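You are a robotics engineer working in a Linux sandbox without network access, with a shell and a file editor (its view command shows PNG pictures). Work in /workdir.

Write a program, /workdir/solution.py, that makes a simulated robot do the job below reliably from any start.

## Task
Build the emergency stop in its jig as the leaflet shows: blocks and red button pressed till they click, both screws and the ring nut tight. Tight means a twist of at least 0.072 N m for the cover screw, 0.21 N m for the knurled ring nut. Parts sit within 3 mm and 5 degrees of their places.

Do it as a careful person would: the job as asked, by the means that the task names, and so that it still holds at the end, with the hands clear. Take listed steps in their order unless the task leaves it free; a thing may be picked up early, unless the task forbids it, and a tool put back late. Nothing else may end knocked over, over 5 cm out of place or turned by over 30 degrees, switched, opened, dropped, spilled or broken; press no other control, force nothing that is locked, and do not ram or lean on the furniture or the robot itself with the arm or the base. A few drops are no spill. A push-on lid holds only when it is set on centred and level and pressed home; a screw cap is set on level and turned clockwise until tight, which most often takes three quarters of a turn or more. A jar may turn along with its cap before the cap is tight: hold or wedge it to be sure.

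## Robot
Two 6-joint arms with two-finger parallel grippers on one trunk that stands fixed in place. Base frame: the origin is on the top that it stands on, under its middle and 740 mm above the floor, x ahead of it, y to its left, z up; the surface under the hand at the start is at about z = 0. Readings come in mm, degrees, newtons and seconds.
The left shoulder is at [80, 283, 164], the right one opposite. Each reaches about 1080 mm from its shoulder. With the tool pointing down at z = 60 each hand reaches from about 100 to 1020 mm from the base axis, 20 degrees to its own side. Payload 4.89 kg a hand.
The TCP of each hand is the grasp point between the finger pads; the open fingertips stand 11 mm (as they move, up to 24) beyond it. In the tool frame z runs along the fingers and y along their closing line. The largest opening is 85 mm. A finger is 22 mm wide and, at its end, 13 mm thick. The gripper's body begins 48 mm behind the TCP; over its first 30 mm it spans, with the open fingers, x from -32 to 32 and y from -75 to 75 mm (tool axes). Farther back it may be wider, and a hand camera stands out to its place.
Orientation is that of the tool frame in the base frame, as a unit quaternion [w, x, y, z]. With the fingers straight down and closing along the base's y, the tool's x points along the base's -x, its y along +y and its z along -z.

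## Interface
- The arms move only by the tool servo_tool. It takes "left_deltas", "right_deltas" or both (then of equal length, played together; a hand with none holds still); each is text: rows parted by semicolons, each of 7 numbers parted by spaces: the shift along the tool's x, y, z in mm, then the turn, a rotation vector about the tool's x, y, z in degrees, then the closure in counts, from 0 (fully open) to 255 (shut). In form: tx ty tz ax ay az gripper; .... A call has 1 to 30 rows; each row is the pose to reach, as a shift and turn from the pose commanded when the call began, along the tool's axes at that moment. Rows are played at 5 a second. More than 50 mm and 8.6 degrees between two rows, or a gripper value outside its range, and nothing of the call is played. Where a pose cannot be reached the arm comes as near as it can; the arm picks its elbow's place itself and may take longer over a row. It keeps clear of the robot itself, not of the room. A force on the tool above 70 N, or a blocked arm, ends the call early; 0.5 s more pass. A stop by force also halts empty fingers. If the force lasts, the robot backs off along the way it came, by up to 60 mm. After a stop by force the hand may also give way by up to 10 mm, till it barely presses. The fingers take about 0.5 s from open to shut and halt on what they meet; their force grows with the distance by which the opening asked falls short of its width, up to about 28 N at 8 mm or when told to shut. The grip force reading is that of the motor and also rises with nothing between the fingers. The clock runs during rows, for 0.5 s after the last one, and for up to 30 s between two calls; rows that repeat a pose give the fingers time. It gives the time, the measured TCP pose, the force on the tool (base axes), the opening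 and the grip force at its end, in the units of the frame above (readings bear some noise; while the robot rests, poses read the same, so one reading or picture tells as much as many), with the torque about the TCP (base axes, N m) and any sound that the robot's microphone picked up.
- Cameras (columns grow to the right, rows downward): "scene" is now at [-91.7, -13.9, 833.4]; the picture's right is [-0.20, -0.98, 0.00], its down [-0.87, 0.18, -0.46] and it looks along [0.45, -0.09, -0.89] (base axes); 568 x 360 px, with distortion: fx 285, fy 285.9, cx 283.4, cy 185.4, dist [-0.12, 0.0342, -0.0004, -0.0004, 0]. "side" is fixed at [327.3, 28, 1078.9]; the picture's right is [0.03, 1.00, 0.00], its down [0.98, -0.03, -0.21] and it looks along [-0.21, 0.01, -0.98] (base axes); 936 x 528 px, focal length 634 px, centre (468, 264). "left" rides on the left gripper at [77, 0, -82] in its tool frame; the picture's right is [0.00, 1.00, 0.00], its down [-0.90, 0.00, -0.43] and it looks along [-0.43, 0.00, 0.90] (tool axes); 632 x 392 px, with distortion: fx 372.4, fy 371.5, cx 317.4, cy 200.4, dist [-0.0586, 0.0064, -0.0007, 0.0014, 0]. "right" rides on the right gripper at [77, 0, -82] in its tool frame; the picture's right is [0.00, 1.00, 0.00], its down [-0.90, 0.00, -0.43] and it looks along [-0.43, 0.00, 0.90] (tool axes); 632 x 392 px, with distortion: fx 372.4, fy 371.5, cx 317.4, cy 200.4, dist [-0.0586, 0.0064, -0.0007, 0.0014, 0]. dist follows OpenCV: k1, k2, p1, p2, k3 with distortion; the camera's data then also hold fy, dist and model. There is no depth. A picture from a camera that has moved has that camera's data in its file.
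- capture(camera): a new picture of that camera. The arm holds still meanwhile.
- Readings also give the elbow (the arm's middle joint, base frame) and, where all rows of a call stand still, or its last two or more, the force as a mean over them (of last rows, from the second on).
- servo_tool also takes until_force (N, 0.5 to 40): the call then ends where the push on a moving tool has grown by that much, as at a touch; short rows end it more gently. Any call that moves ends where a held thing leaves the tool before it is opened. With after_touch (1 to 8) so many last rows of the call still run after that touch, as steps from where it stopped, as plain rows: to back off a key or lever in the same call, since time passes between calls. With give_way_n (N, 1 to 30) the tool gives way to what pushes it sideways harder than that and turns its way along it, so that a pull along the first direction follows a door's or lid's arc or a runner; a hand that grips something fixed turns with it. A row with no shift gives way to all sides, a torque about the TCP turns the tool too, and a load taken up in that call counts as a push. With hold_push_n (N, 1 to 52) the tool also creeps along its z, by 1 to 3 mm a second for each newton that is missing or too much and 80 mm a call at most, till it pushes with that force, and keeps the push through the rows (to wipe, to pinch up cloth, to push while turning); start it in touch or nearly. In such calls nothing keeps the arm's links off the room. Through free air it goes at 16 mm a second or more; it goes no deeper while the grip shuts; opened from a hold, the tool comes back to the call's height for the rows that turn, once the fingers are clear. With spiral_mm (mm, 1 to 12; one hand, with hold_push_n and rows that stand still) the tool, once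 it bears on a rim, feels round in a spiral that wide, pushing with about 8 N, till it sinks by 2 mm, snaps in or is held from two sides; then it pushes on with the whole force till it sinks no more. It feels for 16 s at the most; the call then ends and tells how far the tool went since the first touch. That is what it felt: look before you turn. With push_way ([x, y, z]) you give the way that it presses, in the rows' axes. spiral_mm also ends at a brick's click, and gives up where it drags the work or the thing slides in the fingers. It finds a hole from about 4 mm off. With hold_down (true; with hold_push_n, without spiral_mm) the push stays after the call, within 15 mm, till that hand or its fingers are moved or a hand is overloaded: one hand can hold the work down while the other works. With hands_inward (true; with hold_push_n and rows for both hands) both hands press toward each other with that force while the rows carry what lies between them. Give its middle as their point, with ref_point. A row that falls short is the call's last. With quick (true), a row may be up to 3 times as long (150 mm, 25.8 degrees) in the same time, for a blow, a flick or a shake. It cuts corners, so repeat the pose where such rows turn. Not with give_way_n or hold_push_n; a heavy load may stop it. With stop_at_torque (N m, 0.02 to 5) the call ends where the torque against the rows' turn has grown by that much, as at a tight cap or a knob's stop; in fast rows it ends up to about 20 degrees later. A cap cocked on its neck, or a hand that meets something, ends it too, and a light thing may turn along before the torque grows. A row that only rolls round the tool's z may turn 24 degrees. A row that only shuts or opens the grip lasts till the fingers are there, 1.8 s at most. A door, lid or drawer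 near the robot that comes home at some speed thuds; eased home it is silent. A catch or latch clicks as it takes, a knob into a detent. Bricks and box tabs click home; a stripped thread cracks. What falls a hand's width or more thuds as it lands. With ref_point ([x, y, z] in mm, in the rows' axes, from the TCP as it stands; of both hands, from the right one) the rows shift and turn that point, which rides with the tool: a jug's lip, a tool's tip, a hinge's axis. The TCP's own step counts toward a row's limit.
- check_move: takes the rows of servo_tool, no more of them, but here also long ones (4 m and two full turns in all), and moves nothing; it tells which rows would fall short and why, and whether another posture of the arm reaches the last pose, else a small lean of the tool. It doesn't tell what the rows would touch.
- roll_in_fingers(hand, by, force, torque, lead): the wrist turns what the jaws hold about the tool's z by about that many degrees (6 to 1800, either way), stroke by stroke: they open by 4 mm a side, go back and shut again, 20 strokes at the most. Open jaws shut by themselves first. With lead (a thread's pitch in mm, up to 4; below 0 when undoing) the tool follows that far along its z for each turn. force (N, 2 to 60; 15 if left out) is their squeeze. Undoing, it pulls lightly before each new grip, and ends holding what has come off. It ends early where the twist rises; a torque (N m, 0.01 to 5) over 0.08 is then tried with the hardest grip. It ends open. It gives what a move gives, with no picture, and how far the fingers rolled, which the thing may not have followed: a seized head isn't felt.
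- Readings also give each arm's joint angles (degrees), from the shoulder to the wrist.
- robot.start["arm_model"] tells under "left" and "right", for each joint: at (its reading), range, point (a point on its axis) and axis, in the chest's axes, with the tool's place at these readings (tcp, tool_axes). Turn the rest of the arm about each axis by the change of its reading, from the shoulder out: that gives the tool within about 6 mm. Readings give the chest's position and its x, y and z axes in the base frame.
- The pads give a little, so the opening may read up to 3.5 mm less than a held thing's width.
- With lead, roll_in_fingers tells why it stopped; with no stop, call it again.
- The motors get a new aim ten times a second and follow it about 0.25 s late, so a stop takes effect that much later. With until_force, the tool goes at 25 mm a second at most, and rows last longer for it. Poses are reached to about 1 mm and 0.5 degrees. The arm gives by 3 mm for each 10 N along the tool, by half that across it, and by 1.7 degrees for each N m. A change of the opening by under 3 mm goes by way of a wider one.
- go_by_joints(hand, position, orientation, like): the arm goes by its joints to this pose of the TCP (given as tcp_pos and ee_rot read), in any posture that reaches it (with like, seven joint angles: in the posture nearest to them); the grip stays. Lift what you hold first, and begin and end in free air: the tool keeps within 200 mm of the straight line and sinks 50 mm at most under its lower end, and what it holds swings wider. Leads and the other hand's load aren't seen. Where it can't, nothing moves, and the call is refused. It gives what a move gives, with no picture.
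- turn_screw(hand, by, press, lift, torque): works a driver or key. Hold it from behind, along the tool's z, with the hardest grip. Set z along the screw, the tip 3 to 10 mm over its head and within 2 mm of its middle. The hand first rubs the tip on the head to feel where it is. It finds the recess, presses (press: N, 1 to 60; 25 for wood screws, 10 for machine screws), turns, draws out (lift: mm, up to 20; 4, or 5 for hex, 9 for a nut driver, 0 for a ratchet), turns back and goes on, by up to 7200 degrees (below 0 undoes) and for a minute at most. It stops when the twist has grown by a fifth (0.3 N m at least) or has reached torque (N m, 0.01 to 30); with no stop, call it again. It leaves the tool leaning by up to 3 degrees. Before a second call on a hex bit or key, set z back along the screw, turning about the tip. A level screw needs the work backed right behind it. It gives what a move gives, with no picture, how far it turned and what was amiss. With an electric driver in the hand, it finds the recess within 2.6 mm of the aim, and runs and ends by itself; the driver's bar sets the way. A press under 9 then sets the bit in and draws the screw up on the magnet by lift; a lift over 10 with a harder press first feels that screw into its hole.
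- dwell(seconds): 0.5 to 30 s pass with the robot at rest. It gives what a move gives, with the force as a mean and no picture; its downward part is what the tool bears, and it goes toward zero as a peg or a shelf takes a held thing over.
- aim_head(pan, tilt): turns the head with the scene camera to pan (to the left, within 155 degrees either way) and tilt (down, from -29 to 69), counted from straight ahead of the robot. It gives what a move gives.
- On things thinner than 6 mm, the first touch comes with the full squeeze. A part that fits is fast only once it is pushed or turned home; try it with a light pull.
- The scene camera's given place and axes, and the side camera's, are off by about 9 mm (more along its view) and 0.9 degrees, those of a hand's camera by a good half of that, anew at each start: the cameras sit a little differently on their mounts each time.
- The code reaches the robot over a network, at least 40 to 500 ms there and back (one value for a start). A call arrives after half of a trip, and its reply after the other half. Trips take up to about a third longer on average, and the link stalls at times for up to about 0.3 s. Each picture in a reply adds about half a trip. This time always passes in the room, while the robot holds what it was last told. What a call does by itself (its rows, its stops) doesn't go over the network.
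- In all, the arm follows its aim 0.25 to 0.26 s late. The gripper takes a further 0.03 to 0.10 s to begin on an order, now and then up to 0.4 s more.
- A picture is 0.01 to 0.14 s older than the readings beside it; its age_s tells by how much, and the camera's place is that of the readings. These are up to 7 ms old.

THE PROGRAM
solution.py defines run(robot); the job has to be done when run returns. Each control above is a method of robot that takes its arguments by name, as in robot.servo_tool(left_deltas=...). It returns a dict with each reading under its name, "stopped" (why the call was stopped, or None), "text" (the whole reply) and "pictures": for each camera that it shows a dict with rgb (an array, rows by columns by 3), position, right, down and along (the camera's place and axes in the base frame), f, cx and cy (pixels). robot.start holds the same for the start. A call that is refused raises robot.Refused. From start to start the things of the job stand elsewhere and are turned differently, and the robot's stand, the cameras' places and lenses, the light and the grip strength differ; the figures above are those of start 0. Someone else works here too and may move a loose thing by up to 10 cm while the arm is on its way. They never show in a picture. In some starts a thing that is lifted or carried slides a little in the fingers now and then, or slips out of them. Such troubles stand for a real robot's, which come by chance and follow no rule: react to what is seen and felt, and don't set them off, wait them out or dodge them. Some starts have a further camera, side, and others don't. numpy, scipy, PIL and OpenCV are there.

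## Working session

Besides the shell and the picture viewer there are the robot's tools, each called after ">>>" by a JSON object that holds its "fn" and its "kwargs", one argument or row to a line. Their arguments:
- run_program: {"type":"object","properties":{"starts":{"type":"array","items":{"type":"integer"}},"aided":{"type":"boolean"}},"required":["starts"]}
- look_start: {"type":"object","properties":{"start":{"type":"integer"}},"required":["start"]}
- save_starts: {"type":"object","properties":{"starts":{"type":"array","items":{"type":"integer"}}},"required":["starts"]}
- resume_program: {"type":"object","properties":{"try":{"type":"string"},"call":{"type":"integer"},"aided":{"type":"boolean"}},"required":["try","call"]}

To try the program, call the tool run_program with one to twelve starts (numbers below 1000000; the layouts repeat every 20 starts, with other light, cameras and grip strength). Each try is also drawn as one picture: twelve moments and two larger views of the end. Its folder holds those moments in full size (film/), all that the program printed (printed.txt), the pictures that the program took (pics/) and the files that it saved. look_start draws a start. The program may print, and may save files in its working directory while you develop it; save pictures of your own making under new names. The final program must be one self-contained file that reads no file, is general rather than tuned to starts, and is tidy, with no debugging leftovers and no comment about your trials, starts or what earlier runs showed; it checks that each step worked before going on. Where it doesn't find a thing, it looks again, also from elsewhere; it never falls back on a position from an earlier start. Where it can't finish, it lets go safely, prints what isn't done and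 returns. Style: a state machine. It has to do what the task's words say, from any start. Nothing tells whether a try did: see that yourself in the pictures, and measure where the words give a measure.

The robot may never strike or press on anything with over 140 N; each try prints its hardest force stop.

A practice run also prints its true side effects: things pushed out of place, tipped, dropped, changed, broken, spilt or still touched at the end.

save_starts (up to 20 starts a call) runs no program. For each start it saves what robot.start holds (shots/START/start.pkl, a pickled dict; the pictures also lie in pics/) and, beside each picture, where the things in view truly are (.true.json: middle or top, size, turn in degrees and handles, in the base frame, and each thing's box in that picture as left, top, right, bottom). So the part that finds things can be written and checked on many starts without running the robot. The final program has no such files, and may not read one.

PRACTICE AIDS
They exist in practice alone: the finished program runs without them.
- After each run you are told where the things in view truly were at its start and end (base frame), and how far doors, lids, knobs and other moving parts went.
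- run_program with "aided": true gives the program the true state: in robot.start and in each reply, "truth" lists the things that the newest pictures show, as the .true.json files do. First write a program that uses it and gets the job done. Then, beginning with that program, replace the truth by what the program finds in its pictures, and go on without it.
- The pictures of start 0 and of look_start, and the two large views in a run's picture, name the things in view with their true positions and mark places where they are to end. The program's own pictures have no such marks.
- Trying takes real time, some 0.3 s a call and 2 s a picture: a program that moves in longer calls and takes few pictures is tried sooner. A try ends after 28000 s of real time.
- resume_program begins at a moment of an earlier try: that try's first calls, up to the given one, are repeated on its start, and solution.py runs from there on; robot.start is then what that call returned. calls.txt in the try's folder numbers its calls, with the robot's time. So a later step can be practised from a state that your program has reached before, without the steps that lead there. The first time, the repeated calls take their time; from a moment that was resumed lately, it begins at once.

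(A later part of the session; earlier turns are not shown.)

```bash
cd /workdir && cat src/c_kin.py src/d_vision.py
```

```text
# ------------------------------------------------- arm model and obstacles

SIDE = {"left": 1, "right": -1}
OTHER = {"left": "right", "right": "left"}
UPPER_ARM, FOREARM, WRIST_STEP, TOOL_LENGTH = 425.0, 392.0, 100.0, 242.0
UPPER_ARM_OFFSET, FOREARM_OFFSET, WRIST_OFFSET = 138.0, 7.0, 134.0
ROLL_LIMIT = 172.0
ROOM = (vec(-300, -745, -100), vec(715, 745, 1300))


def fingertip(opening):
    """How far the fingertips stand beyond the TCP."""
    return float(np.interp(opening, [0, 20, 42, 58, 72, 85], [24, 24.2, 22.3, 19.5, 15.8, 11]))


def gripper_spheres(opening):
    """The gripper with its camera as spheres in the tool frame."""
    tip, pad = fingertip(opening), opening / 2
    chains = [beads([0, 0, -140], [0, 0, -95], 40, 3), beads([0, 0, -70], [0, 0, -70], 30, 1),
              beads([40, 0, -110], [79, 0, -92], 19, 3), beads([-42, 0, -102], [-42, 0, -82], 20, 2)]
    for s in BOTH:
        chains += [beads([0, s * 30, -68], [0, s * 58, -74], 20, 3),
                   beads([0, s * 60, -58], [0, s * 62, -44], 17, 2),
                   beads([0, s * (pad + 17), tip - 42], [0, s * (pad + 24), tip - 52], 15, 2)]
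        for x in BOTH:
            chains += [beads([4.5 * x, s * (pad + 6.5), tip - 6.5], [4.5 * x, s * (pad + 7.5), tip - 30], 6.5, 4),
                       beads([10 * x, s * (pad + 1), tip - 1], [10 * x, s * (pad + 12), tip - 1], 1, 2)]
    return join(chains)


MAST = join([beads([0, 0, 20], [0, 0, 60], 50, 2), beads([0, 0, 100], [-160, 0, 780], 30, 24),
             beads([-150, 0, 850], [-150, 0, 850], 130, 1)])
MAST_BAR = Solid(93, 113, 109, 25, x=-30)


class Skeleton:
    """One arm with its elbow up, for a row of tool poses (p: n x 3, R: n x 3 x 3)."""

    def __init__(self, hand, base, p, R):
        s, z_tool = SIDE[hand], R[:, :, 2]
        self.base, self.p, self.R = base, p, R
        self.wrist3 = p - TOOL_LENGTH * z_tool
        d = self.wrist3 - base
        radius = np.hypot(d[:, 0], d[:, 1])
        heading = np.arctan2(d[:, 1], d[:, 0]) + s * np.arcsin(np.minimum(WRIST_OFFSET / radius, 1))
        ahead = np.c_[np.cos(heading), np.sin(heading), 0 * heading]
        self.aside = s * np.c_[np.sin(heading), -np.cos(heading), 0 * heading]
        step = unit(s * np.cross(self.aside, z_tool))
        self.wrist2 = self.wrist3 - WRIST_STEP * step
        self.wrist1 = self.wrist2 - WRIST_OFFSET * self.aside
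        out, up = ((self.wrist1 - base) * ahead).sum(1), self.wrist1[:, 2] - base[2]
        span = np.clip(np.hypot(out, up), 40, UPPER_ARM + FOREARM)
        shoulder = np.arctan2(out, up) - np.arccos(np.clip(
            (span**2 + UPPER_ARM**2 - FOREARM**2) / (2 * span * UPPER_ARM), -1, 1))
        self.elbow = base + UPPER_ARM * (np.sin(shoulder)[:, None] * ahead + np.cos(shoulder)[:, None] * UP)
        self.heading = np.degrees(heading)
        self.roll = np.degrees(np.arctan2((np.cross(step, R[:, :, 0]) * z_tool).sum(1),
                                          -(step * R[:, :, 0]).sum(1)))
        self.reachable = ((radius > WRIST_OFFSET + 25) & (span > 135) & (span < 805)
                          & (np.degrees(shoulder) > -90) & (np.abs(self.roll) < ROLL_LIMIT)
                          & (np.abs(self.heading) < 160) & (np.abs((self.aside * z_tool).sum(1)) < 0.9))

    def spheres(self, tool):
        """Groups of spheres: column and upper arm, forearm, wrist, gripper."""
        side, base, z_tool = self.aside, np.broadcast_to(self.base, self.p.shape), self.R[:, :, 2]
        upper = join([beads(base - 120 * UP, base + 15 * UP, 62, 4),
                      beads(base + 50 * side, base + 152 * side, 62, 4),
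                      beads(base + UPPER_ARM_OFFSET * side, self.elbow + UPPER_ARM_OFFSET * side, 52, 11)])
        fore = join([beads(self.elbow + 25 * side, self.elbow + 148 * side, 58, 4),
                     beads(self.elbow + FOREARM_OFFSET * side, self.wrist1 + FOREARM_OFFSET * side, 41, 12),
                     beads(self.wrist1 - 14 * side, self.wrist1 + 50 * side, 42, 3)])
        step = unit(self.wrist3 - self.wrist2)
        wrist = join([beads(self.wrist2 - 50 * side, self.wrist2, 42, 2),
                      beads(self.wrist2 - 12 * step, self.wrist3, 42, 4),
                      beads(self.wrist3 - 20 * z_tool, self.wrist3 + 75 * z_tool, 42, 4)])
        gripper = (self.p[:, None] + tool[0] @ self.R.transpose(0, 2, 1), tool[1])
        return upper, fore, wrist, gripper



# ------------------------------------------------------------------ vision

def camera_pose(picture):
    u, _, vt = np.linalg.svd(np.c_[picture["right"], picture["down"], picture["along"]])
    return Pose(np.array(picture["position"], float), u @ vt)


def finger_solids(opening):
    tip, pad = fingertip(opening), opening / 2
    return [solid for s in BOTH for solid in (Solid(tip - 40, tip, 11, 6.5, y=s * (pad + 6.5)),
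                                              Solid(tip - 62, tip - 22, 14, 9, y=s * (pad + 13)),
                                              Solid(tip - 68, tip - 38, 18, 17, y=s * (pad + 17)))]


class View:
    """A picture from a hand's camera; blind marks what the robot itself hides."""

    def __init__(self, picture, arm, robot_spheres):
        self.rgb, self.arm, self.tool = picture["rgb"].astype(np.float32), arm, arm.pose
        self.size = vec(*self.rgb.shape[1::-1])
        self.focal = vec(picture["f"], picture.get("fy", picture["f"]))
        self.centre = vec(picture["cx"], picture["cy"])
        self.dist = np.array(picture.get("dist", np.zeros(5)), float)
        fingers = self.paint(self.tool.apply(s.corners) for s in finger_solids(arm.width))
        self.blind = cv2.dilate(fingers, np.ones((5, 5), np.uint8))
        centres, radii = self.pose.inv().apply(robot_spheres[0]), robot_spheres[1]
        for centre, radius in zip(centres, radii):
            if centre[2] > 1.5 * radius and norm(centre[:2]) < 1.3 * centre[2] + radius:
                u, v = self.pixels(centre[None])[0]
                cv2.circle(self.blind, (int(u), int(v)), int(self.focal[0] * (radius + 14) / centre[2]), 1, -1)

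    @property
    def pose(self):
        return self.tool @ self.arm.mount

    @cached_property
    def colours(self):
        """Masks of the colours, judged against the green of the bench."""
        rgb = cv2.GaussianBlur(self.rgb, (0, 0), 0.8) + 4
        greenish = 3 * rgb[..., 1] > 1.1 * rgb.sum(2)
        bench = np.median(rgb[greenish], axis=0) if greenish.mean() > 0.01 else vec(80, 100, 86)
        r, g, b = np.log(rgb / bench).transpose(2, 0, 1)
        light, r, b = (r + g + b) / 3, r - g, b - g
        red = (r > 0.42) & (r + 0.6 * b > 0.5)
        neutral = (np.hypot(r - 0.2, b - 0.14) < 0.13) & (r + b > 0.17) & (self.blind == 0)
        return {"bench": np.hypot(r, b) < 0.1, "red": red, "green": (r + b < -0.16) & (r < 0),
                "yellow": (b < -0.42) & (np.abs(r - 0.33) < 0.18) & (light > -0.5),
                "wood": (r > 0.22) & (r - b > 0.36) & ~red, "blue": (b - 0.5 * r > 0.28) & (self.blind == 0),
                "grey": neutral, "white": neutral & (light > -0.3) & (r - b > 0.08),
                "steel": (r - b < 0.36) & (r + b > 0.17) & (b < 0.25) & ~red & (self.blind == 0),
                "black": (neutral & (light < 0.2)) | ((light < -1) & (r > 0.1) & ~red & (self.blind == 0))}

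    def pixels(self, points):
        """Where points given in the camera's frame show."""
        k1, k2, p1, p2, k3 = self.dist
        x, y = (points[:, :2] / np.maximum(points[:, 2:], 5)).T
        r = np.minimum(x * x + y * y, 2.0)
        gain = 1 + r * (k1 + r * (k2 + r * k3))
        return np.c_[x * gain + 2 * p1 * x * y + p2 * (r + 2 * x * x),
                     y * gain + 2 * p2 * x * y + p1 * (r + 2 * y * y)] * self.focal + self.centre

    def project(self, points):
        return self.pixels(self.pose.inv().apply(points))

    def hit(self, pixel, z):
        """The point at height z that shows at this pixel, or None."""
        lens = np.array([[self.focal[0], 0, self.centre[0]], [0, self.focal[1], self.centre[1]], UP])
        pose = self.pose
        ray = pose.R @ np.append(cv2.undistortPoints(np.reshape(pixel, (1, 1, 2)), lens, self.dist), 1)
        return pose.p + ray * (z - pose.p[2]) / ray[2] if ray[2] < -0.3 else None

    def paint(self, clouds):
        """A mask of the convex outlines of these sets of points."""
        mask = np.zeros(self.rgb.shape[:2], np.uint8)
        for cloud in clouds:
            fill_outline(mask, self.project(cloud))
        return mask

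    def shows(self, pixels, border=6):
        inside = ((pixels > border) & (pixels < self.size - 1 - border)).all(1)
        u, v = np.clip(pixels, 0, self.size - 1).astype(int).T
        return inside & (self.blind[v, u] == 0)

    def nearest_edges(self, pixels, normals, reach):
        """For each pixel: how far along its normal the likeliest edge lies, and how strong it is."""
        steps, profiles = np.arange(-reach - 2.5, reach + 2.6, 0.5), 0
        for side in (-1, 0, 1):
            spots = pixels[:, None] + steps[:, None] * normals[:, None] + side * (normals[:, ::-1] * (1, -1))[:, None]
            profiles += cv2.remap(self.rgb, spots.astype(np.float32), None, cv2.INTER_CUBIC,
                                  borderMode=cv2.BORDER_REPLICATE) / 3
        slope = 2 * norm(gaussian_filter1d(profiles, 1.2, axis=1, order=1)) * 110 / max(self.rgb[::8, ::8].mean(), 40)
        before, here, after = slope[:, :-2], slope[:, 1:-1], slope[:, 2:]
        steps = steps[1:-1]
        peaks = here * ((here > before) & (here >= after) & (np.abs(steps) <= reach))
        best = np.arange(len(pixels)), (np.sqrt(peaks) * np.exp(-0.5 * (steps / reach) ** 2)).argmax(1)
        between = 0.5 * (before - after)[best] / np.minimum((before - 2 * here + after)[best], -1e-6)
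        return steps[best[1]] + 0.5 * np.clip(between, -1, 1), peaks[best]


def fill_outline(mask, pixels, value=1):
    corners = np.round(np.clip(pixels, -3000, 3000) * 16).astype(np.int32)
    cv2.fillConvexPoly(mask, cv2.convexHull(corners), value, shift=4)


@dataclass
class Sighting:
    """A shape in a view; place(x) gives the poses of camera and shape for the unknowns x."""
    view: View
    shape: Shape
    place: callable
    covers: list = ()       # things that may stand before it

    def in_camera(self, x):
        eye, pose = self.place(x)
        return eye.inv() @ pose

    def matches(self, x, reach):
        """The shape's edge points in sight, with the pixels, normals and weights of the edges found for them."""
        view, (eye, pose), seen = self.view, self.place(x), self.in_camera(x)
        points, along = self.shape.edges(seen.inv().p)
        pixels = view.pixels(seen.apply(points))
        normals = unit(view.pixels(seen.apply(points + 0.2 * along)) - pixels)[:, ::-1] * (-1, 1)
        keep = view.shows(pixels)
        for thing in self.covers:
            keep &= ~thing.hides(pose.apply(points), eye.p)
        if not keep.any():
            return points[keep], pixels[keep], normals[keep], np.zeros(0)
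        offsets, strengths = view.nearest_edges(pixels[keep], normals[keep], reach)
        weights = np.clip((strengths - 3) / 12, 0, 1)
        return points[keep], pixels[keep] + offsets[:, None] * normals[keep], normals[keep], weights


def misses(sightings, found, x):
    """How far each edge point lies from the edge found for it, in pixels."""
    return [((s.view.pixels(s.in_camera(x).apply(points)) - pixels) * normals).sum(1)
            for s, (points, pixels, normals, _) in zip(sightings, found)]


def adjust(sightings, found, x, spread, reach):
    """One robust Gauss-Newton step for unknowns that are zero, give or take spread."""
    first, *moved = [np.concatenate(misses(sightings, found, x + e)) for e in (0, *0.01 * np.eye(len(x)))]
    slopes, prior = (np.array(moved) - first).T / 0.01, 0.25 / np.square(spread)
    weights, step = np.concatenate([f[3] for f in found]), 0 * x
    for scale in np.geomspace(reach, max(0.3, reach / 5), 6):
        weighted = slopes.T * weights / (1 + ((first + slopes @ step) / scale) ** 2)
        step = -np.linalg.solve(weighted @ slopes + np.diag(prior), weighted @ first + prior * x)
    return x + step


def fit_edges(sightings, spread, reaches=(5, 3, 2, 1.5), x=None):
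    """The unknowns that lay the shapes' edges on those in the pictures, and for each
    sighting the share of its edge points that then agree."""
    x = np.zeros(len(spread)) if x is None else x
    for reach in reaches:
        found = [s.matches(x, reach) for s in sightings]
        x = adjust(sightings, found, x, spread, reach)
    return x, [float((np.minimum(3 * f[3], 1) * (np.abs(m) < 0.8)).sum() / (len(m) + 2))
               for m, f in zip(misses(sightings, found, x), found)]


def slid(pose, x):
    """The pose moved over the bench by x[0], x[1] and turned about the vertical by x[2]."""
    return pose.turned(x[2] * UP).shifted(vec(x[0], x[1], 0))


def nudged(pose, x):
    """The pose shifted by x[:3] and turned by x[3:6] in its own axes."""
    return pose @ Pose(x[:3], turn(x[3:6]))


def refine(view, shape, pose, covers=(), reaches=(5, 3, 2, 1.5)):
    """The pose on the bench that fits the picture's edges best, and how well they agree."""
    eye = view.pose
    x, (agreement,) = fit_edges([Sighting(view, shape, lambda x: (eye, slid(pose, x)), covers)], (4, 4, 8), reaches)
    return slid(pose, x), agreement


def calibrate(arm, views, rough, jig, case):
    """Fits the camera's place on the hand to views of the jig (rough: its pose as each view has it).
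    Gives that place, the poses of jig and case, and how well each view agrees."""
    found = []
    for view, pose in zip(views, rough):
        alone = Sighting(view, JIG, lambda x, view=view, pose=pose: (view.pose, nudged(pose, x)))
        found.append(alone.matches(fit_edges([alone], (6, 6, 10, 1, 1, 2), (12, 8, 5, 3, 2))[0], 1.5))

    def sightings(shape, place):
        return [Sighting(v, shape, lambda x, v=v: (v.tool @ nudged(arm.mount, x), place(x))) for v in views]

    def jig_at(x):
        return slid(jig, x[6:9])

    def case_at(x):
        return slid(case, x[6:9] + x[9:12])

    x, spread = np.zeros(12), (5, 5, 8, 1, 1, 1, 10, 10, 3, 0.7, 0.7, 0.7)
    for reach in (30, 10, 3):
        x = adjust(sightings(JIG, jig_at), found, x, spread, reach)
    x, agreements = fit_edges(sightings(JIG, jig_at) + sightings(CASE, case_at), spread, (3, 2, 1.5, 1.5), x)
    return nudged(arm.mount, x), jig_at(x), case_at(x), np.reshape(agreements, (2, -1))


# ----------------------------------------------------------------- finding

STANDING, ON_SIDE, ON_END = (0, 0, 0), (90, 0, 0), (0, 90, 0)
RESTS = {JIG: [STANDING], TRAY: [STANDING], LEAFLET: [(0, 25, 0)], DRIVER: [(0, 87.5, 0)],
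         CONTACT: [STANDING, ON_SIDE, ON_END], TERMINAL: [STANDING, ON_SIDE, ON_END],
         COVER: [STANDING, ON_SIDE], RING: [STANDING], NUT: [STANDING, ON_END],
         SCREW: [(0, 87, 0)], BUTTON: [(0, 60, 0)]}
NEUTRALS = ("grey", "steel", "black", "white")
IN_TRAY = {SCREW: -25.0, RING: 12.0, BUTTON: -10.0}     # a part's foot above the tray's top, in its holder


@dataclass
class Find:
    pose: Pose
    ground: float
    view: View
    overlap: float
    agreement: float = 0.0

    @property
    def score(self):
        return self.overlap + 0.4 * self.agreement - 0.05 * (self.pose.tilt > 5)


class Finder:
    """Looks in one view for a shape, by laying its outline on the patches of its colour."""

    def __init__(self, view, shape, others):
        self.view, self.shape, self.others = view, shape, others
        self.solids = [s for s in shape.bodies if s.colour == shape.colour]
        self.to_camera = view.pose.inv()
        self.unseen = 0.03 if shape is LEAFLET else 0.25    # how much a hidden part of the outline counts against it
        taken = view.paint(t.pose.apply(s.corners) for t in others if t.shape is not TRAY for s in t.shape.bodies
                           if (t.shape is LEAFLET or s.colour == shape.colour or shape.colour in NEUTRALS)
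                           and self.to_camera.apply(t.pose.apply(s.corners))[:, 2].min() > 10)
        taken = cv2.dilate(taken, np.ones((7, 7), np.uint8))
        own = (view.colours[shape.colour] & (taken == 0)).astype(np.uint8)
        own = cv2.morphologyEx(own, cv2.MORPH_CLOSE, np.ones((3, 3), np.uint8))
        self.patches = cv2.findContours(own, cv2.RETR_EXTERNAL, cv2.CHAIN_APPROX_SIMPLE)[0]
        self.own = cv2.drawContours(own, self.patches, -1, 1, -1)
        ground = view.colours["bench"] | view.colours["wood"]
        against = np.where((view.blind | taken) > 0, self.unseen, np.where(ground, 1.0, 0.45))
        self.against = (against * (1 - self.own)).astype(np.float32)

    def outlines(self, pose, ground):
        return [self.view.pixels(self.to_camera.apply(np.maximum(pose.apply(s.corners), (-1e4, -1e4, ground))))
                for s in self.solids]

    def overlap(self, pose, ground):
        """Shared over joined area of the outline and the pixels of its colour in and near it."""
        outlines = self.outlines(pose, ground)
        low, high = np.vstack(outlines).min(0), np.vstack(outlines).max(0)
        band = int(np.clip(0.25 * min(np.ptp(o, axis=0).max() for o in outlines), 3, 60))
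        (u0, v0), (u1, v1) = np.clip([low - band, high + band + 1], 0, self.view.size).astype(int)
        if u1 - u0 < 4 or v1 - v0 < 4:
            return 0.0
        inside = np.zeros((v1 - v0, u1 - u0), np.uint8)
        for outline in outlines:
            fill_outline(inside, outline - (u0, v0))
        own, seen = self.own[v0:v1, u0:u1], cv2.countNonZero(inside)
        near = cv2.dilate(inside, np.ones((2 * band + 1, 2 * band + 1), np.uint8))
        whole = seen if (low > 0).all() and (high < self.view.size).all() else max(seen, area_of(outlines))
        against = cv2.mean(self.against[v0:v1, u0:u1], inside)[0] * seen + self.unseen * (whole - seen)
        return cv2.countNonZero(own & inside) / (cv2.countNonZero(own & near) + against + 1)

    def climb(self, pose, ground, turns):
        """The best pose near this one, by steps that get smaller."""
        best, centre = self.overlap(pose, ground), self.shape.middle
        step = np.clip(0.06 * np.ptp(self.shape.corners, axis=0).max(), 3, 40)
        for size in step * 0.5 ** np.arange(4):
            for _ in range(12):
                tries = [pose.shifted(size * toward(a)) for a in (0, 90, 180, 270)]
                tries += [pose.turned(s * size / step * 8 * UP, pose.apply(centre)) for s in BOTH if turns]
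                scores = [self.overlap(q, ground) for q in tries]
                if max(scores) <= best:
                    break
                best, pose = max(scores), tries[int(np.argmax(scores))]
        return Find(pose, ground, self.view, best)

    def rests(self, pixel):
        """The ways that the shape may rest where this pixel shows: (pose, height of the ground)."""
        shape, ground, rests = self.shape, 0.0, []
        for base in self.others:
            if base.shape in (TRAY, JIG) and shape not in (TRAY, JIG, LEAFLET):
                top = base.shape.solids[0]
                spot = self.view.hit(pixel, top.z1 + 10)
                if spot is not None and (np.abs(base.pose.inv().apply(spot)[:2]) < top.half[:2] + 3).all():
                    ground = top.z1
                    if base.shape is TRAY and shape in IN_TRAY:
                        rests.append((upright(z=ground + IN_TRAY[shape], yaw=base.pose.yaw), ground))
        for tilt in RESTS[shape]:
            pose = Pose(0 * UP, turn(tilt))
            rests.append((pose.raised(ground - pose.apply(shape.corners)[:, 2].min()), ground))
        return rests

    def finds_at(self, pixel, area):
        finds = []
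        for rest, ground in self.rests(pixel):
            period = 360 if rest.tilt > 5 else self.shape.period
            starts = []
            for solid in self.solids if self.shape is DRIVER else [max(self.solids, key=lambda s: s.half.prod())]:
                spot = self.view.hit(pixel, max(rest.apply(solid.middle)[2], ground + 2))
                if spot is None or norm(spot[:2]) > 700:
                    continue
                pose = rest.shifted((spot - rest.apply(solid.middle)) * (1 - UP))
                if self.unseen / 2 < area / max(area_of(self.outlines(pose, ground)), 1) < 5:
                    starts += [pose.turned(yaw * UP, spot) for yaw in np.arange(0, max(period, 1), 20)]
            if self.shape is LEAFLET:   # it faces the robot's work
                starts = [q for q in starts if abs(wrap(q.yaw - bearing(q.p - self.others[0].pose.p))) < 60]
            starts.sort(key=lambda q: -self.overlap(q, ground))
            chosen = starts[:1] + [q for q in starts[1:] if q.angle_to(starts[0]) > 50][:1]
            finds += [self.climb(q, ground, period > 0) for q in chosen]
        return finds

    def finds(self, near=None, within=150.0):
        """The likely poses of the shape in the view (near a point, if one is given), best first."""
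        finds = []
        for patch in sorted(self.patches, key=cv2.contourArea, reverse=True)[:12]:
            moments = cv2.moments(patch)
            if moments["m00"] < 8:
                continue
            pixel = vec(moments["m10"], moments["m01"]) / moments["m00"]
            spot = self.view.hit(pixel, 25)
            if spot is not None and (near is None or norm((spot - near)[:2]) < within):
                finds += self.finds_at(pixel, moments["m00"])
        finds = sorted((f for f in finds if f.overlap > 0.35), key=lambda f: -f.overlap)[:6]
        for find in finds:
            covers = [t for t in self.others if norm(t.middle - find.pose.p) < 220]
            pose, find.agreement = refine(self.view, self.shape, find.pose, covers, (3, 2, 1.5))
            if self.overlap(pose, find.ground) > find.overlap - 0.08:
                find.pose = pose
        return sorted(finds, key=lambda f: -f.score)


def area_of(outlines):
    return sum(cv2.contourArea(cv2.convexHull(o.astype(np.float32))) for o in outlines)
```

```bash
cd /workdir && cat src/e_motion.py src/f_grips.py
```

```text
# ------------------------------------------------------------------ motion

FREE_GAP = 14.0     # kept from things on the way between two places
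PARKED_GAP = 40.0   # kept between the arms on top of what the robot itself asks for


@dataclass(eq=False)
class Load:
    """A thing in the fingers, its pose in the tool frame and its width."""
    thing: Thing
    pose: Pose
    width: float


def tool_spheres(opening, load=None):
    spheres = gripper_spheres(opening)
    if load is None:
        return spheres
    centres, radii = load.thing.shape.spheres
    return join([spheres, (load.pose.apply(centres), radii)])


def arms_gap(a, b):
    """By how much two arms (sphere groups) are farther apart than the robot asks for."""
    links_a, links_b = join(a[:3]), join(b[:3])
    return np.min([gap(links_a, links_b) - 48, gap(links_a, b[3]) - 25,
                   gap(a[3], links_b) - 25, gap(a[3], b[3]) - 25], axis=0)


class Arm:
    """One arm: its readings, the pose it was last sent to (aim), and its moves."""

    def __init__(self, rig, hand):
        self.rig, self.hand = rig, hand
        start = rig.readings
        self.base = np.add(start["arm_model"][hand]["point"][0], start["chest position"])
        self.aim, self.aim_doubt = self.pose, 1.0
        self.mount = self.pose.inv() @ camera_pose(start["pictures"][hand])
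        self.opening, self.load = 85.0, None

    def read(self, name):
        return np.array(self.rig.readings[f"{self.hand}_{name}"], float)

    @property
    def pose(self):
        return Pose(self.read("tcp_pos"), Rotation.from_quat(np.roll(self.read("ee_rot"), -1)).as_matrix())

    @property
    def force(self):
        return self.read("contact_force")

    @property
    def width(self):
        return float(self.read("width"))

    @property
    def partner(self):
        return self.rig.arms[OTHER[self.hand]]

    # What the arm takes up, and how much room it has.

    def skeleton(self, poses):
        return Skeleton(self.hand, self.base, np.array([q.p for q in poses]), np.array([q.R for q in poses]))

    def tool(self):
        return tool_spheres(max(self.width, self.opening), self.load)

    def body(self, poses=None, tool=None):
        return self.skeleton(poses or [self.pose]).spheres(tool or self.tool())

    def own_room(self, poses, tool):
        """By how much each gap to the arm itself, the mast and the walls exceeds its least (poses x kinds)."""
        bones = self.skeleton(poses)
        upper, fore, wrist, hand = bones.spheres(tool)
        centres, radii = whole = join([upper, fore, wrist, hand])
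        walls = np.minimum(centres - ROOM[0], ROOM[1] - centres).min(-1) - radii
        column = beads(self.partner.base - 120 * UP, self.partner.base + 15 * UP, 62, 4)
        return np.c_[np.where(bones.reachable, 500, -500), gap(wrist, upper) - 45, gap(hand, upper) - 22,
                     gap(hand, fore) - 10, gap(whole, MAST) - 12, gap(hand, column) - 25,
                     walls[:, len(upper[1]):].min(1)]

    def bench_room(self, poses, tool, without=()):
        """The least gap to the bench and the things on it, for each pose."""
        centres, radii = spheres = join(self.body(poses, tool)[1:])
        lowest = (centres[..., 2] - radii).min(1)
        gaps = [lowest - self.rig.floor]
        for thing in self.rig.standing():
            if thing not in without and thing.top + 60 > lowest.min():
                gaps.append(thing.gap(spheres) - thing.doubt)
        return np.min(gaps, axis=0)

    def room(self, poses, tool):
        return np.c_[self.own_room(poses, tool), self.bench_room(poses, tool) - FREE_GAP,
                     arms_gap(self.body(poses, tool), self.partner.body())]

    def stations(self, heights, roll):
        """Upright poses round the arm's base, with its last joint at this angle."""
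        spots = [pointing_down(self.base * (1 - UP) + radius * toward(angle) + z * UP)
                 for z in heights for radius in (290, 390, 490, 590) for angle in range(-140, 141, 20)]
        return [pointing_down(q.p, heading + roll) for q, heading in zip(spots, self.skeleton(spots).heading)]

    def lookouts(self, target, distance, aside=0.0):
        """Roomy poses from which the camera sees the target that far ahead (and aside), nearest first."""
        poses = [pointing_down(0 * UP, yaw, lean) for lean in (0, -15, 15) for yaw in range(0, 360, 30)]
        poses = [q.shifted(target - (q @ self.mount).apply([aside, -0.06 * distance, distance])) for q in poses]
        tool = self.tool()
        room = np.c_[self.own_room(poses, tool), self.bench_room(poses, tool) - FREE_GAP].min(1)
        costs = [self.aim.angle_to(q) + 10 * (180 - q.tilt) + 8 * max(30 - r, 0) for q, r in zip(poses, room)]
        return [poses[i] for i in np.argsort(costs) if room[i] > 5]

    def view_of(self, picture):
        links = [(c[0], r) for c, r in self.body()[:3] + self.partner.body()]
        feet = beads(self.base * (1 - UP), self.partner.base * (1 - UP), 64, 2)
        return View(picture, self, join(links + [feet, MAST, MAST_BAR.spheres()]))

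    def look(self):
        return self.view_of(self.rig.call("capture", camera=self.hand)["pictures"][self.hand])

    # Paths.

    def between(self, a, b, step, angle=8.0):
        """Poses after a up to b, turning the way that the last joint can go."""
        bones = self.skeleton([a, b])
        leans, yaws = [swing(-UP, q.R[:, 2]) for q in (a, b)], []
        for q, lean, rough in zip((a, b), leans, bones.heading + bones.roll):
            yaws.append(rough + wrap(bearing((turn(-lean) @ q.R @ DOWNWARD)[:, 0]) - rough))
        count = max(1, math.ceil(norm(b.p - a.p) / step),
                    math.ceil((norm(leans[1] - leans[0]) + abs(yaws[1] - yaws[0])) / angle))
        share = np.arange(1, count + 1)[:, None] / count
        axes = turn(leans[0] + share * (leans[1] - leans[0])) @ turn((yaws[0] + share * (yaws[1] - yaws[0])) * UP)
        return [Pose(p, R @ DOWNWARD) for p, R in zip(a.p + share * (b.p - a.p), axes)]

    def route(self, goal, tool):
        """The corners of a clear way to the goal: a lazy search over a grid of stations."""
        ends = [self.aim, goal]
        end_room = self.room(ends, tool)
        if end_room[1].min() < -FREE_GAP:
            raise Blocked(f"the {self.hand} arm has no room at its goal")
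        lifts = [(end.at_height(z), np.minimum(room, 0)) for end, room in zip(ends, end_room)
                 for z in (end.p[2] + 40, 200, 270, 340, 430, 540, 650) if z > end.p[2]]
        rolls = np.clip(self.skeleton(ends).roll, -150, 150)
        grid = [q for roll in rolls for q in self.stations((220, 340, 480, 650), roll)]
        nodes = ends + [q for q, _ in lifts] + grid
        room = self.room(nodes, tool)
        least = np.vstack([end_room] + [r for _, r in lifts] + [0 * room[-len(grid):]])
        keep = np.flatnonzero((room >= np.minimum(least, 0) - 1).all(1))
        nodes, least = [nodes[i] for i in keep], np.minimum(room[keep], 0) - 1.5
        bones = self.skeleton(nodes)
        places = np.c_[bones.p, 1.5 * bones.roll, 2 * bones.heading, 100 * bones.R[:, :, 2]]
        costs, clear = norm(places[:, None] - places) + 60, set()
        for _ in range(400):
            before = dijkstra(costs, indices=1, return_predecessors=True)[1]
            way = [0]
            while way[-1] not in (1, -9999):
                way.append(before[way[-1]])
            if way[-1] != 1:
                break
            for i, j in zip(way, way[1:]):
                if (i, j) not in clear:
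                    poses = [nodes[i]] + self.between(nodes[i], nodes[j], 16, 6)
                    if (np.abs(np.diff(self.skeleton(poses).roll)).max() > 40
                            or (self.room(poses, tool) < np.minimum(least[i], least[j])).any()):
                        costs[i, j] = costs[j, i] = 0
                        break
                    clear.add((i, j))
            else:
                return [nodes[i] for i in way]
        raise Blocked(f"the {self.hand} arm finds no clear way")

    # Moves.

    def rows(self, poses):
        closure = int(round(np.clip(3 * (85 - self.opening), 0, 255)))
        steps = [self.aim.inv() @ q for q in poses]
        return "; ".join(" ".join(f"{v:.2f}" for v in (*d.p, *rotvec_of(d.R))) + f" {closure}" for d in steps)

    def send(self, poses, **options):
        """Plays one call's worth of poses; tells whether it was stopped on the way."""
        reply = self.rig.call("servo_tool", **{f"{self.hand}_deltas": self.rows(poses)}, **options)
        goal, here = poses[-1], self.pose
        self.aim_doubt += 0.02 + (norm(goal.p - self.aim.p) / 200) ** 2
        stopped = bool(reply["stopped"]) or "out of reach" in reply["text"]
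        if stopped or "hold_push_n" in options:
            self.take_aim()
        elif norm(self.force) < 2:
            trust = self.aim_doubt / (self.aim_doubt + 1)
            self.aim_doubt *= 1 - trust
            self.aim = goal.turned(trust * rotvec_of(here.R @ goal.R.T)).shifted(trust * (here.p - goal.p))
        else:
            self.aim = goal
        self.check_load()
        return stopped

    def take_aim(self):
        """After a call that steered by itself: the aim is the pose without the arm's give."""
        here = self.pose
        give = here.R.T @ self.force * vec(0.15, 0.15, 0.3) * (norm(self.force) > 2)
        self.aim, self.aim_doubt = here.shifted(-here.R @ give), 2.0

    def check_load(self):
        if self.load and self.opening == 0 and self.width < 0.35 * self.load.width:
            thing, self.load.thing.pose = self.load.thing, None
            self.load = None
            raise Dropped(f"the {thing.name} has left the {self.hand} hand")

    def play(self, poses, **options):
        while poses:
            count = 1
            while count < min(30, len(poses)) and self.aim.angle_to(poses[count]) < 165:
                count += 1
            if self.send(poses[:count], **options):
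                return True
            poses = poses[count:]
        return False

    def line(self, goal, step=25.0, rest=0):
        """Straight to the goal, through free air."""
        if self.play(self.between(self.aim, goal, step) + [goal] * rest):
            raise Blocked(f"the {self.hand} arm was stopped short of its goal")

    def touch(self, goal, force=3.0, step=4.0):
        """Slowly toward the goal; tells whether something was met first."""
        return self.play(self.between(self.aim, goal, step), until_force=force)

    def settle(self, goal, within=0.35):
        """To the goal, correcting sideways until the reading agrees with it."""
        self.line(goal, 10)
        for _ in range(6):
            error = (self.pose.p - goal.p) * (1 - UP)
            if norm(error) < within:
                break
            self.line(self.aim.shifted(-0.6 * error))

    def travel(self, goal, opening=None):
        """To the goal by a clear way; the other arm moves aside if it has to."""
        if opening is not None:
            self.opening = opening
        self.make_room([goal])
        corners = self.route(goal, self.tool())
        poses = [q for a, b in zip(corners, corners[1:]) for q in self.between(a, b, 32 if self.load else 45)]
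        if self.play(poses + [goal] * 2):
            raise Blocked(f"the {self.hand} arm was stopped on its way")

    def open(self, opening):
        self.opening = opening
        self.send([self.aim] * 2)

    def parking(self, body):
        """Where this arm can stand clear of the other one's body (at several poses), best first."""
        spots = self.stations((430, 650), float(np.clip(self.skeleton([self.aim]).roll[0], -120, 120)))
        tool = self.tool()
        fits = np.c_[self.own_room(spots, tool), self.bench_room(spots, tool) - 2 * FREE_GAP].min(1) > 5
        spots = [self.aim] + [q for q, ok in zip(spots, fits) if ok]
        mine = self.body(spots, tool)
        gaps = np.min([arms_gap(mine, [(c[i], r) for c, r in body]) for i in range(len(body[0][0]))], axis=0)
        costs = np.array([norm(q.p - self.aim.p) for q in spots]) - 20 * np.minimum(gaps, 2 * PARKED_GAP)
        if gaps[0] > PARKED_GAP:
            costs[0] = -np.inf
        return [(spots[i], gaps[i]) for i in np.argsort(costs) if gaps[i] > 0]

    def make_room(self, poses, tool=None):
        """Parks the other arm where it leaves room for this one at these poses."""
        other = self.partner
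        for attempt in range(2):
            for spot, _ in other.parking(self.body([self.aim] + poses, tool))[:4]:
                if spot is other.aim or other.try_route(spot):
                    return
            if attempt == 0 and not any(self.try_route(q) for q, _ in self.parking(other.body())[1:4]):
                break
        raise Blocked(f"the {other.hand} arm cannot get out of the way")

    def try_route(self, goal):
        try:
            corners = self.route(goal, self.tool())
        except Blocked:
            return False
        return not self.play([q for a, b in zip(corners, corners[1:]) for q in self.between(a, b, 45)])


class Rig:
    """The robot, its latest readings and what is known of the bench."""

    def __init__(self, robot, things):
        self.robot, self.readings, self.things = robot, dict(robot.start), things
        self.floor = 300.0      # the hands stay above this until the bench has been seen
        self.arms = {hand: Arm(self, hand) for hand in SIDE}

    def call(self, control, **arguments):
        try:
            reply = getattr(self.robot, control)(**arguments)
        except self.robot.Refused as refusal:
            raise Blocked(f"{control} was refused: {refusal}") from refusal
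        self.readings.update(reply)
        return reply

    def standing(self):
        """The things whose place is known and that are in no hand."""
        held = [arm.load.thing for arm in self.arms.values() if arm.load]
        return [t for t in self.things if t.pose is not None and t not in held]


# ------------------------------------------------------------------- grips

HOVER = 75.0        # the hand looks at a thing from this far behind its grip
LEANS = (0, 8, -8, 16, -16, 28, -28, 45, -45, 55, -55)


@dataclass
class Pinch:
    """Where the pads close on a shape."""
    z: float                # the height on the shape
    width: float
    depth: float            # how far beyond the TCP that point then lies
    across: float = None    # the closing line's bearing on the shape; None if it is round
    offsets: tuple = (0,)   # shifts along the pads that still hold
    cost: float = 0.0


BLOCK_OFFSETS = (0, 4, -4)
PINCHES = {
    CONTACT: [Pinch(33, 32, 16, 0, BLOCK_OFFSETS), Pinch(33, 14, 17, 90, (0, 8, -8), cost=45)],
    TERMINAL: [Pinch(33, 38, 15.5, 0, BLOCK_OFFSETS), Pinch(33, 12, 17, 90, (0, 10, -10), cost=45)],
    COVER: [Pinch(22, 58, 10, 90, (0, 12, -12, 25, -25))],
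    SCREW: [Pinch(42, 9, 18.5)],
    RING: [Pinch(2, 54, 17.5)],
    NUT: [Pinch(6.5, 32, 19)],
    BUTTON: [Pinch(28, 40, 15.5)],
    DRIVER: [Pinch(140, 33, 11, offsets=(0, 10, -10, 20, 30))],
}


@dataclass(eq=False)
class Grip:
    """One way to take a thing, and the tool's pose where the thing is to go."""
    tool: Pose
    width: float
    opening: float
    cost: float
    arm: Arm = None
    end: Pose = None

    @property
    def hover(self):
        return self.tool.shifted(-HOVER * self.tool.R[:, 2])


def lean_of(tool):
    return 180 - tool.tilt


def closing_lines(thing, pinch):
    """The bearings of the level lines along which the jaws can close on the thing."""
    if pinch.across is None and abs(thing.pose.R[2, 2]) > 0.98:
        return thing.pose.yaw + np.arange(0, 360, 15)
    line = np.cross(UP, thing.pose.R[:, 2]) if pinch.across is None else thing.pose.R @ toward(pinch.across)
    return [bearing(line), bearing(-line)] if abs(line[2]) < 0.2 else []


def grips_on(thing, leans=LEANS):
    grips = []
    for pinch in PINCHES[thing.shape]:
        point = thing.pose.apply(pinch.z * UP)
        for line, lean, offset in itertools.product(closing_lines(thing, pinch), leans, pinch.offsets):
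            tool = pointing_down(point + offset * toward(line + 90), line - 90, lean)
            tool = tool.shifted(-pinch.depth * tool.R[:, 2])
            lowest = tool.apply([(x, 0, fingertip(pinch.width)) for x in (-11, 11)])[:, 2].min()
            lift = max(0.0, thing.ground + 1.5 - lowest)
            cost = pinch.cost + 1.5 * abs(lean) + 0.8 * abs(offset) + 3 * lift
            grips += [Grip(tool.raised(lift), pinch.width, pinch.width + spare, cost + extra)
                      for spare, extra in ((18, 0), (9, 20))]
    return grips


def strain(arm, poses, tool, without=()):
    """A cost for each pose: infinite where the arm cannot stand, small where it has ample room."""
    own, bench = arm.own_room(poses, tool).min(1), arm.bench_room(poses, tool, without)
    bar = MAST_BAR.gap(*arm.body(poses, tool)[3])
    cost = np.maximum(25 - own, 0) + 2 * np.maximum(6 - bench, 0) + 0.5 * np.clip(-bar, 0, 30)
    return np.where((own > 0) & (bench > 0), cost, np.inf)


def crowding(arm, poses, tool):
    """A cost for the room that the other arm can leave to this one at these poses."""
    gaps = [g for _, g in arm.partner.parking(arm.body(poses, tool))]
    return max(0.0, PARKED_GAP - max(gaps)) if gaps else np.inf


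def reachable_grips(arms, thing, grips):
    """The grips that one of the arms can take, cheapest first."""
    found = []
    for arm, opening in itertools.product(arms, {g.opening for g in grips}):
        some, tool = [g for g in grips if g.opening == opening], tool_spheres(opening)
        costs = np.max([strain(arm, [g.tool.shifted(-back * g.tool.R[:, 2]) for g in some], tool, [thing])
                        for back in (0, 25, HOVER)], axis=0)
        fits = thing.gap(arm.body([g.tool for g in some], tool)[3]) > 0
        found += [replace(g, arm=arm, cost=g.cost + cost + 0.02 * norm(g.tool.p - arm.aim.p))
                  for g, cost, ok in zip(some, costs, fits) if ok and cost < np.inf]
    return sorted(found, key=lambda g: g.cost)


def best_end(arm, load, seats):
    """The best tool pose that brings the load to one of the seats (pose, cost), and its cost."""
    ends = [(seat @ load.pose.inv(), cost) for seat, cost in seats]
    ends = [(end, cost) for end, cost in ends if lean_of(end) < 60]
    if not ends:
        return None, np.inf
    poses, tool = [end for end, _ in ends], tool_spheres(load.width + 8)
    costs = np.max([strain(arm, [q.raised(h) for q in poses], tool, [load.thing]) for h in (0, 60)], axis=0)
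    costs += [cost + 1.5 * lean_of(end) for end, cost in ends]
    return poses[np.argmin(costs)], costs.min()


def choose_grip(arms, thing, seats, shunned=()):
    """The cheapest way to take the thing and bring it to one of the seats, or None."""
    best = None
    for grip in reachable_grips(arms, thing, grips_on(thing)):
        if best and grip.cost > best.cost - 10:
            break
        if any(g.arm is grip.arm and g.tool.angle_to(grip.tool) < 12 for g in shunned):
            continue
        end, cost = best_end(grip.arm, Load(thing, grip.tool.inv() @ thing.pose, grip.width), seats)
        cost += grip.cost
        if cost < (best.cost if best else np.inf):
            cost += crowding(grip.arm, [grip.tool, grip.hover], tool_spheres(grip.opening))
            cost += crowding(grip.arm, [end, end.raised(60)], tool_spheres(grip.opening))
            if cost < (best.cost if best else np.inf):
                best = replace(grip, end=end, cost=cost)
    return best


def free_spots(rig, thing):
    """The roomiest places on the bench, between the arms' bases and the other things."""
    others = [t for t in rig.standing() if t is not thing]
    bases = np.array([arm.base * (1 - UP) for arm in rig.arms.values()])
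    outline = np.vstack([bases] + [t.pose.apply(t.shape.corners) for t in others if t.shape is not LEAFLET])
    hull = cv2.convexHull(outline[:, :2].astype(np.float32))
    spots = np.array([(x, y, 20.0) for x in range(-100, 500, 20) for y in range(-400, 401, 20)
                      if cv2.pointPolygonTest(hull, (x, y), True) > 15])
    dots = spots[:, None], np.zeros(1)
    room = np.min([t.gap(dots) for t in others] + [gap(dots, MAST) - 30, gap(dots, (bases, np.full(2, 170)))], axis=0)
    return [spots[i] * (1 - UP) for i in np.argsort(-room)[:12:4]]
```

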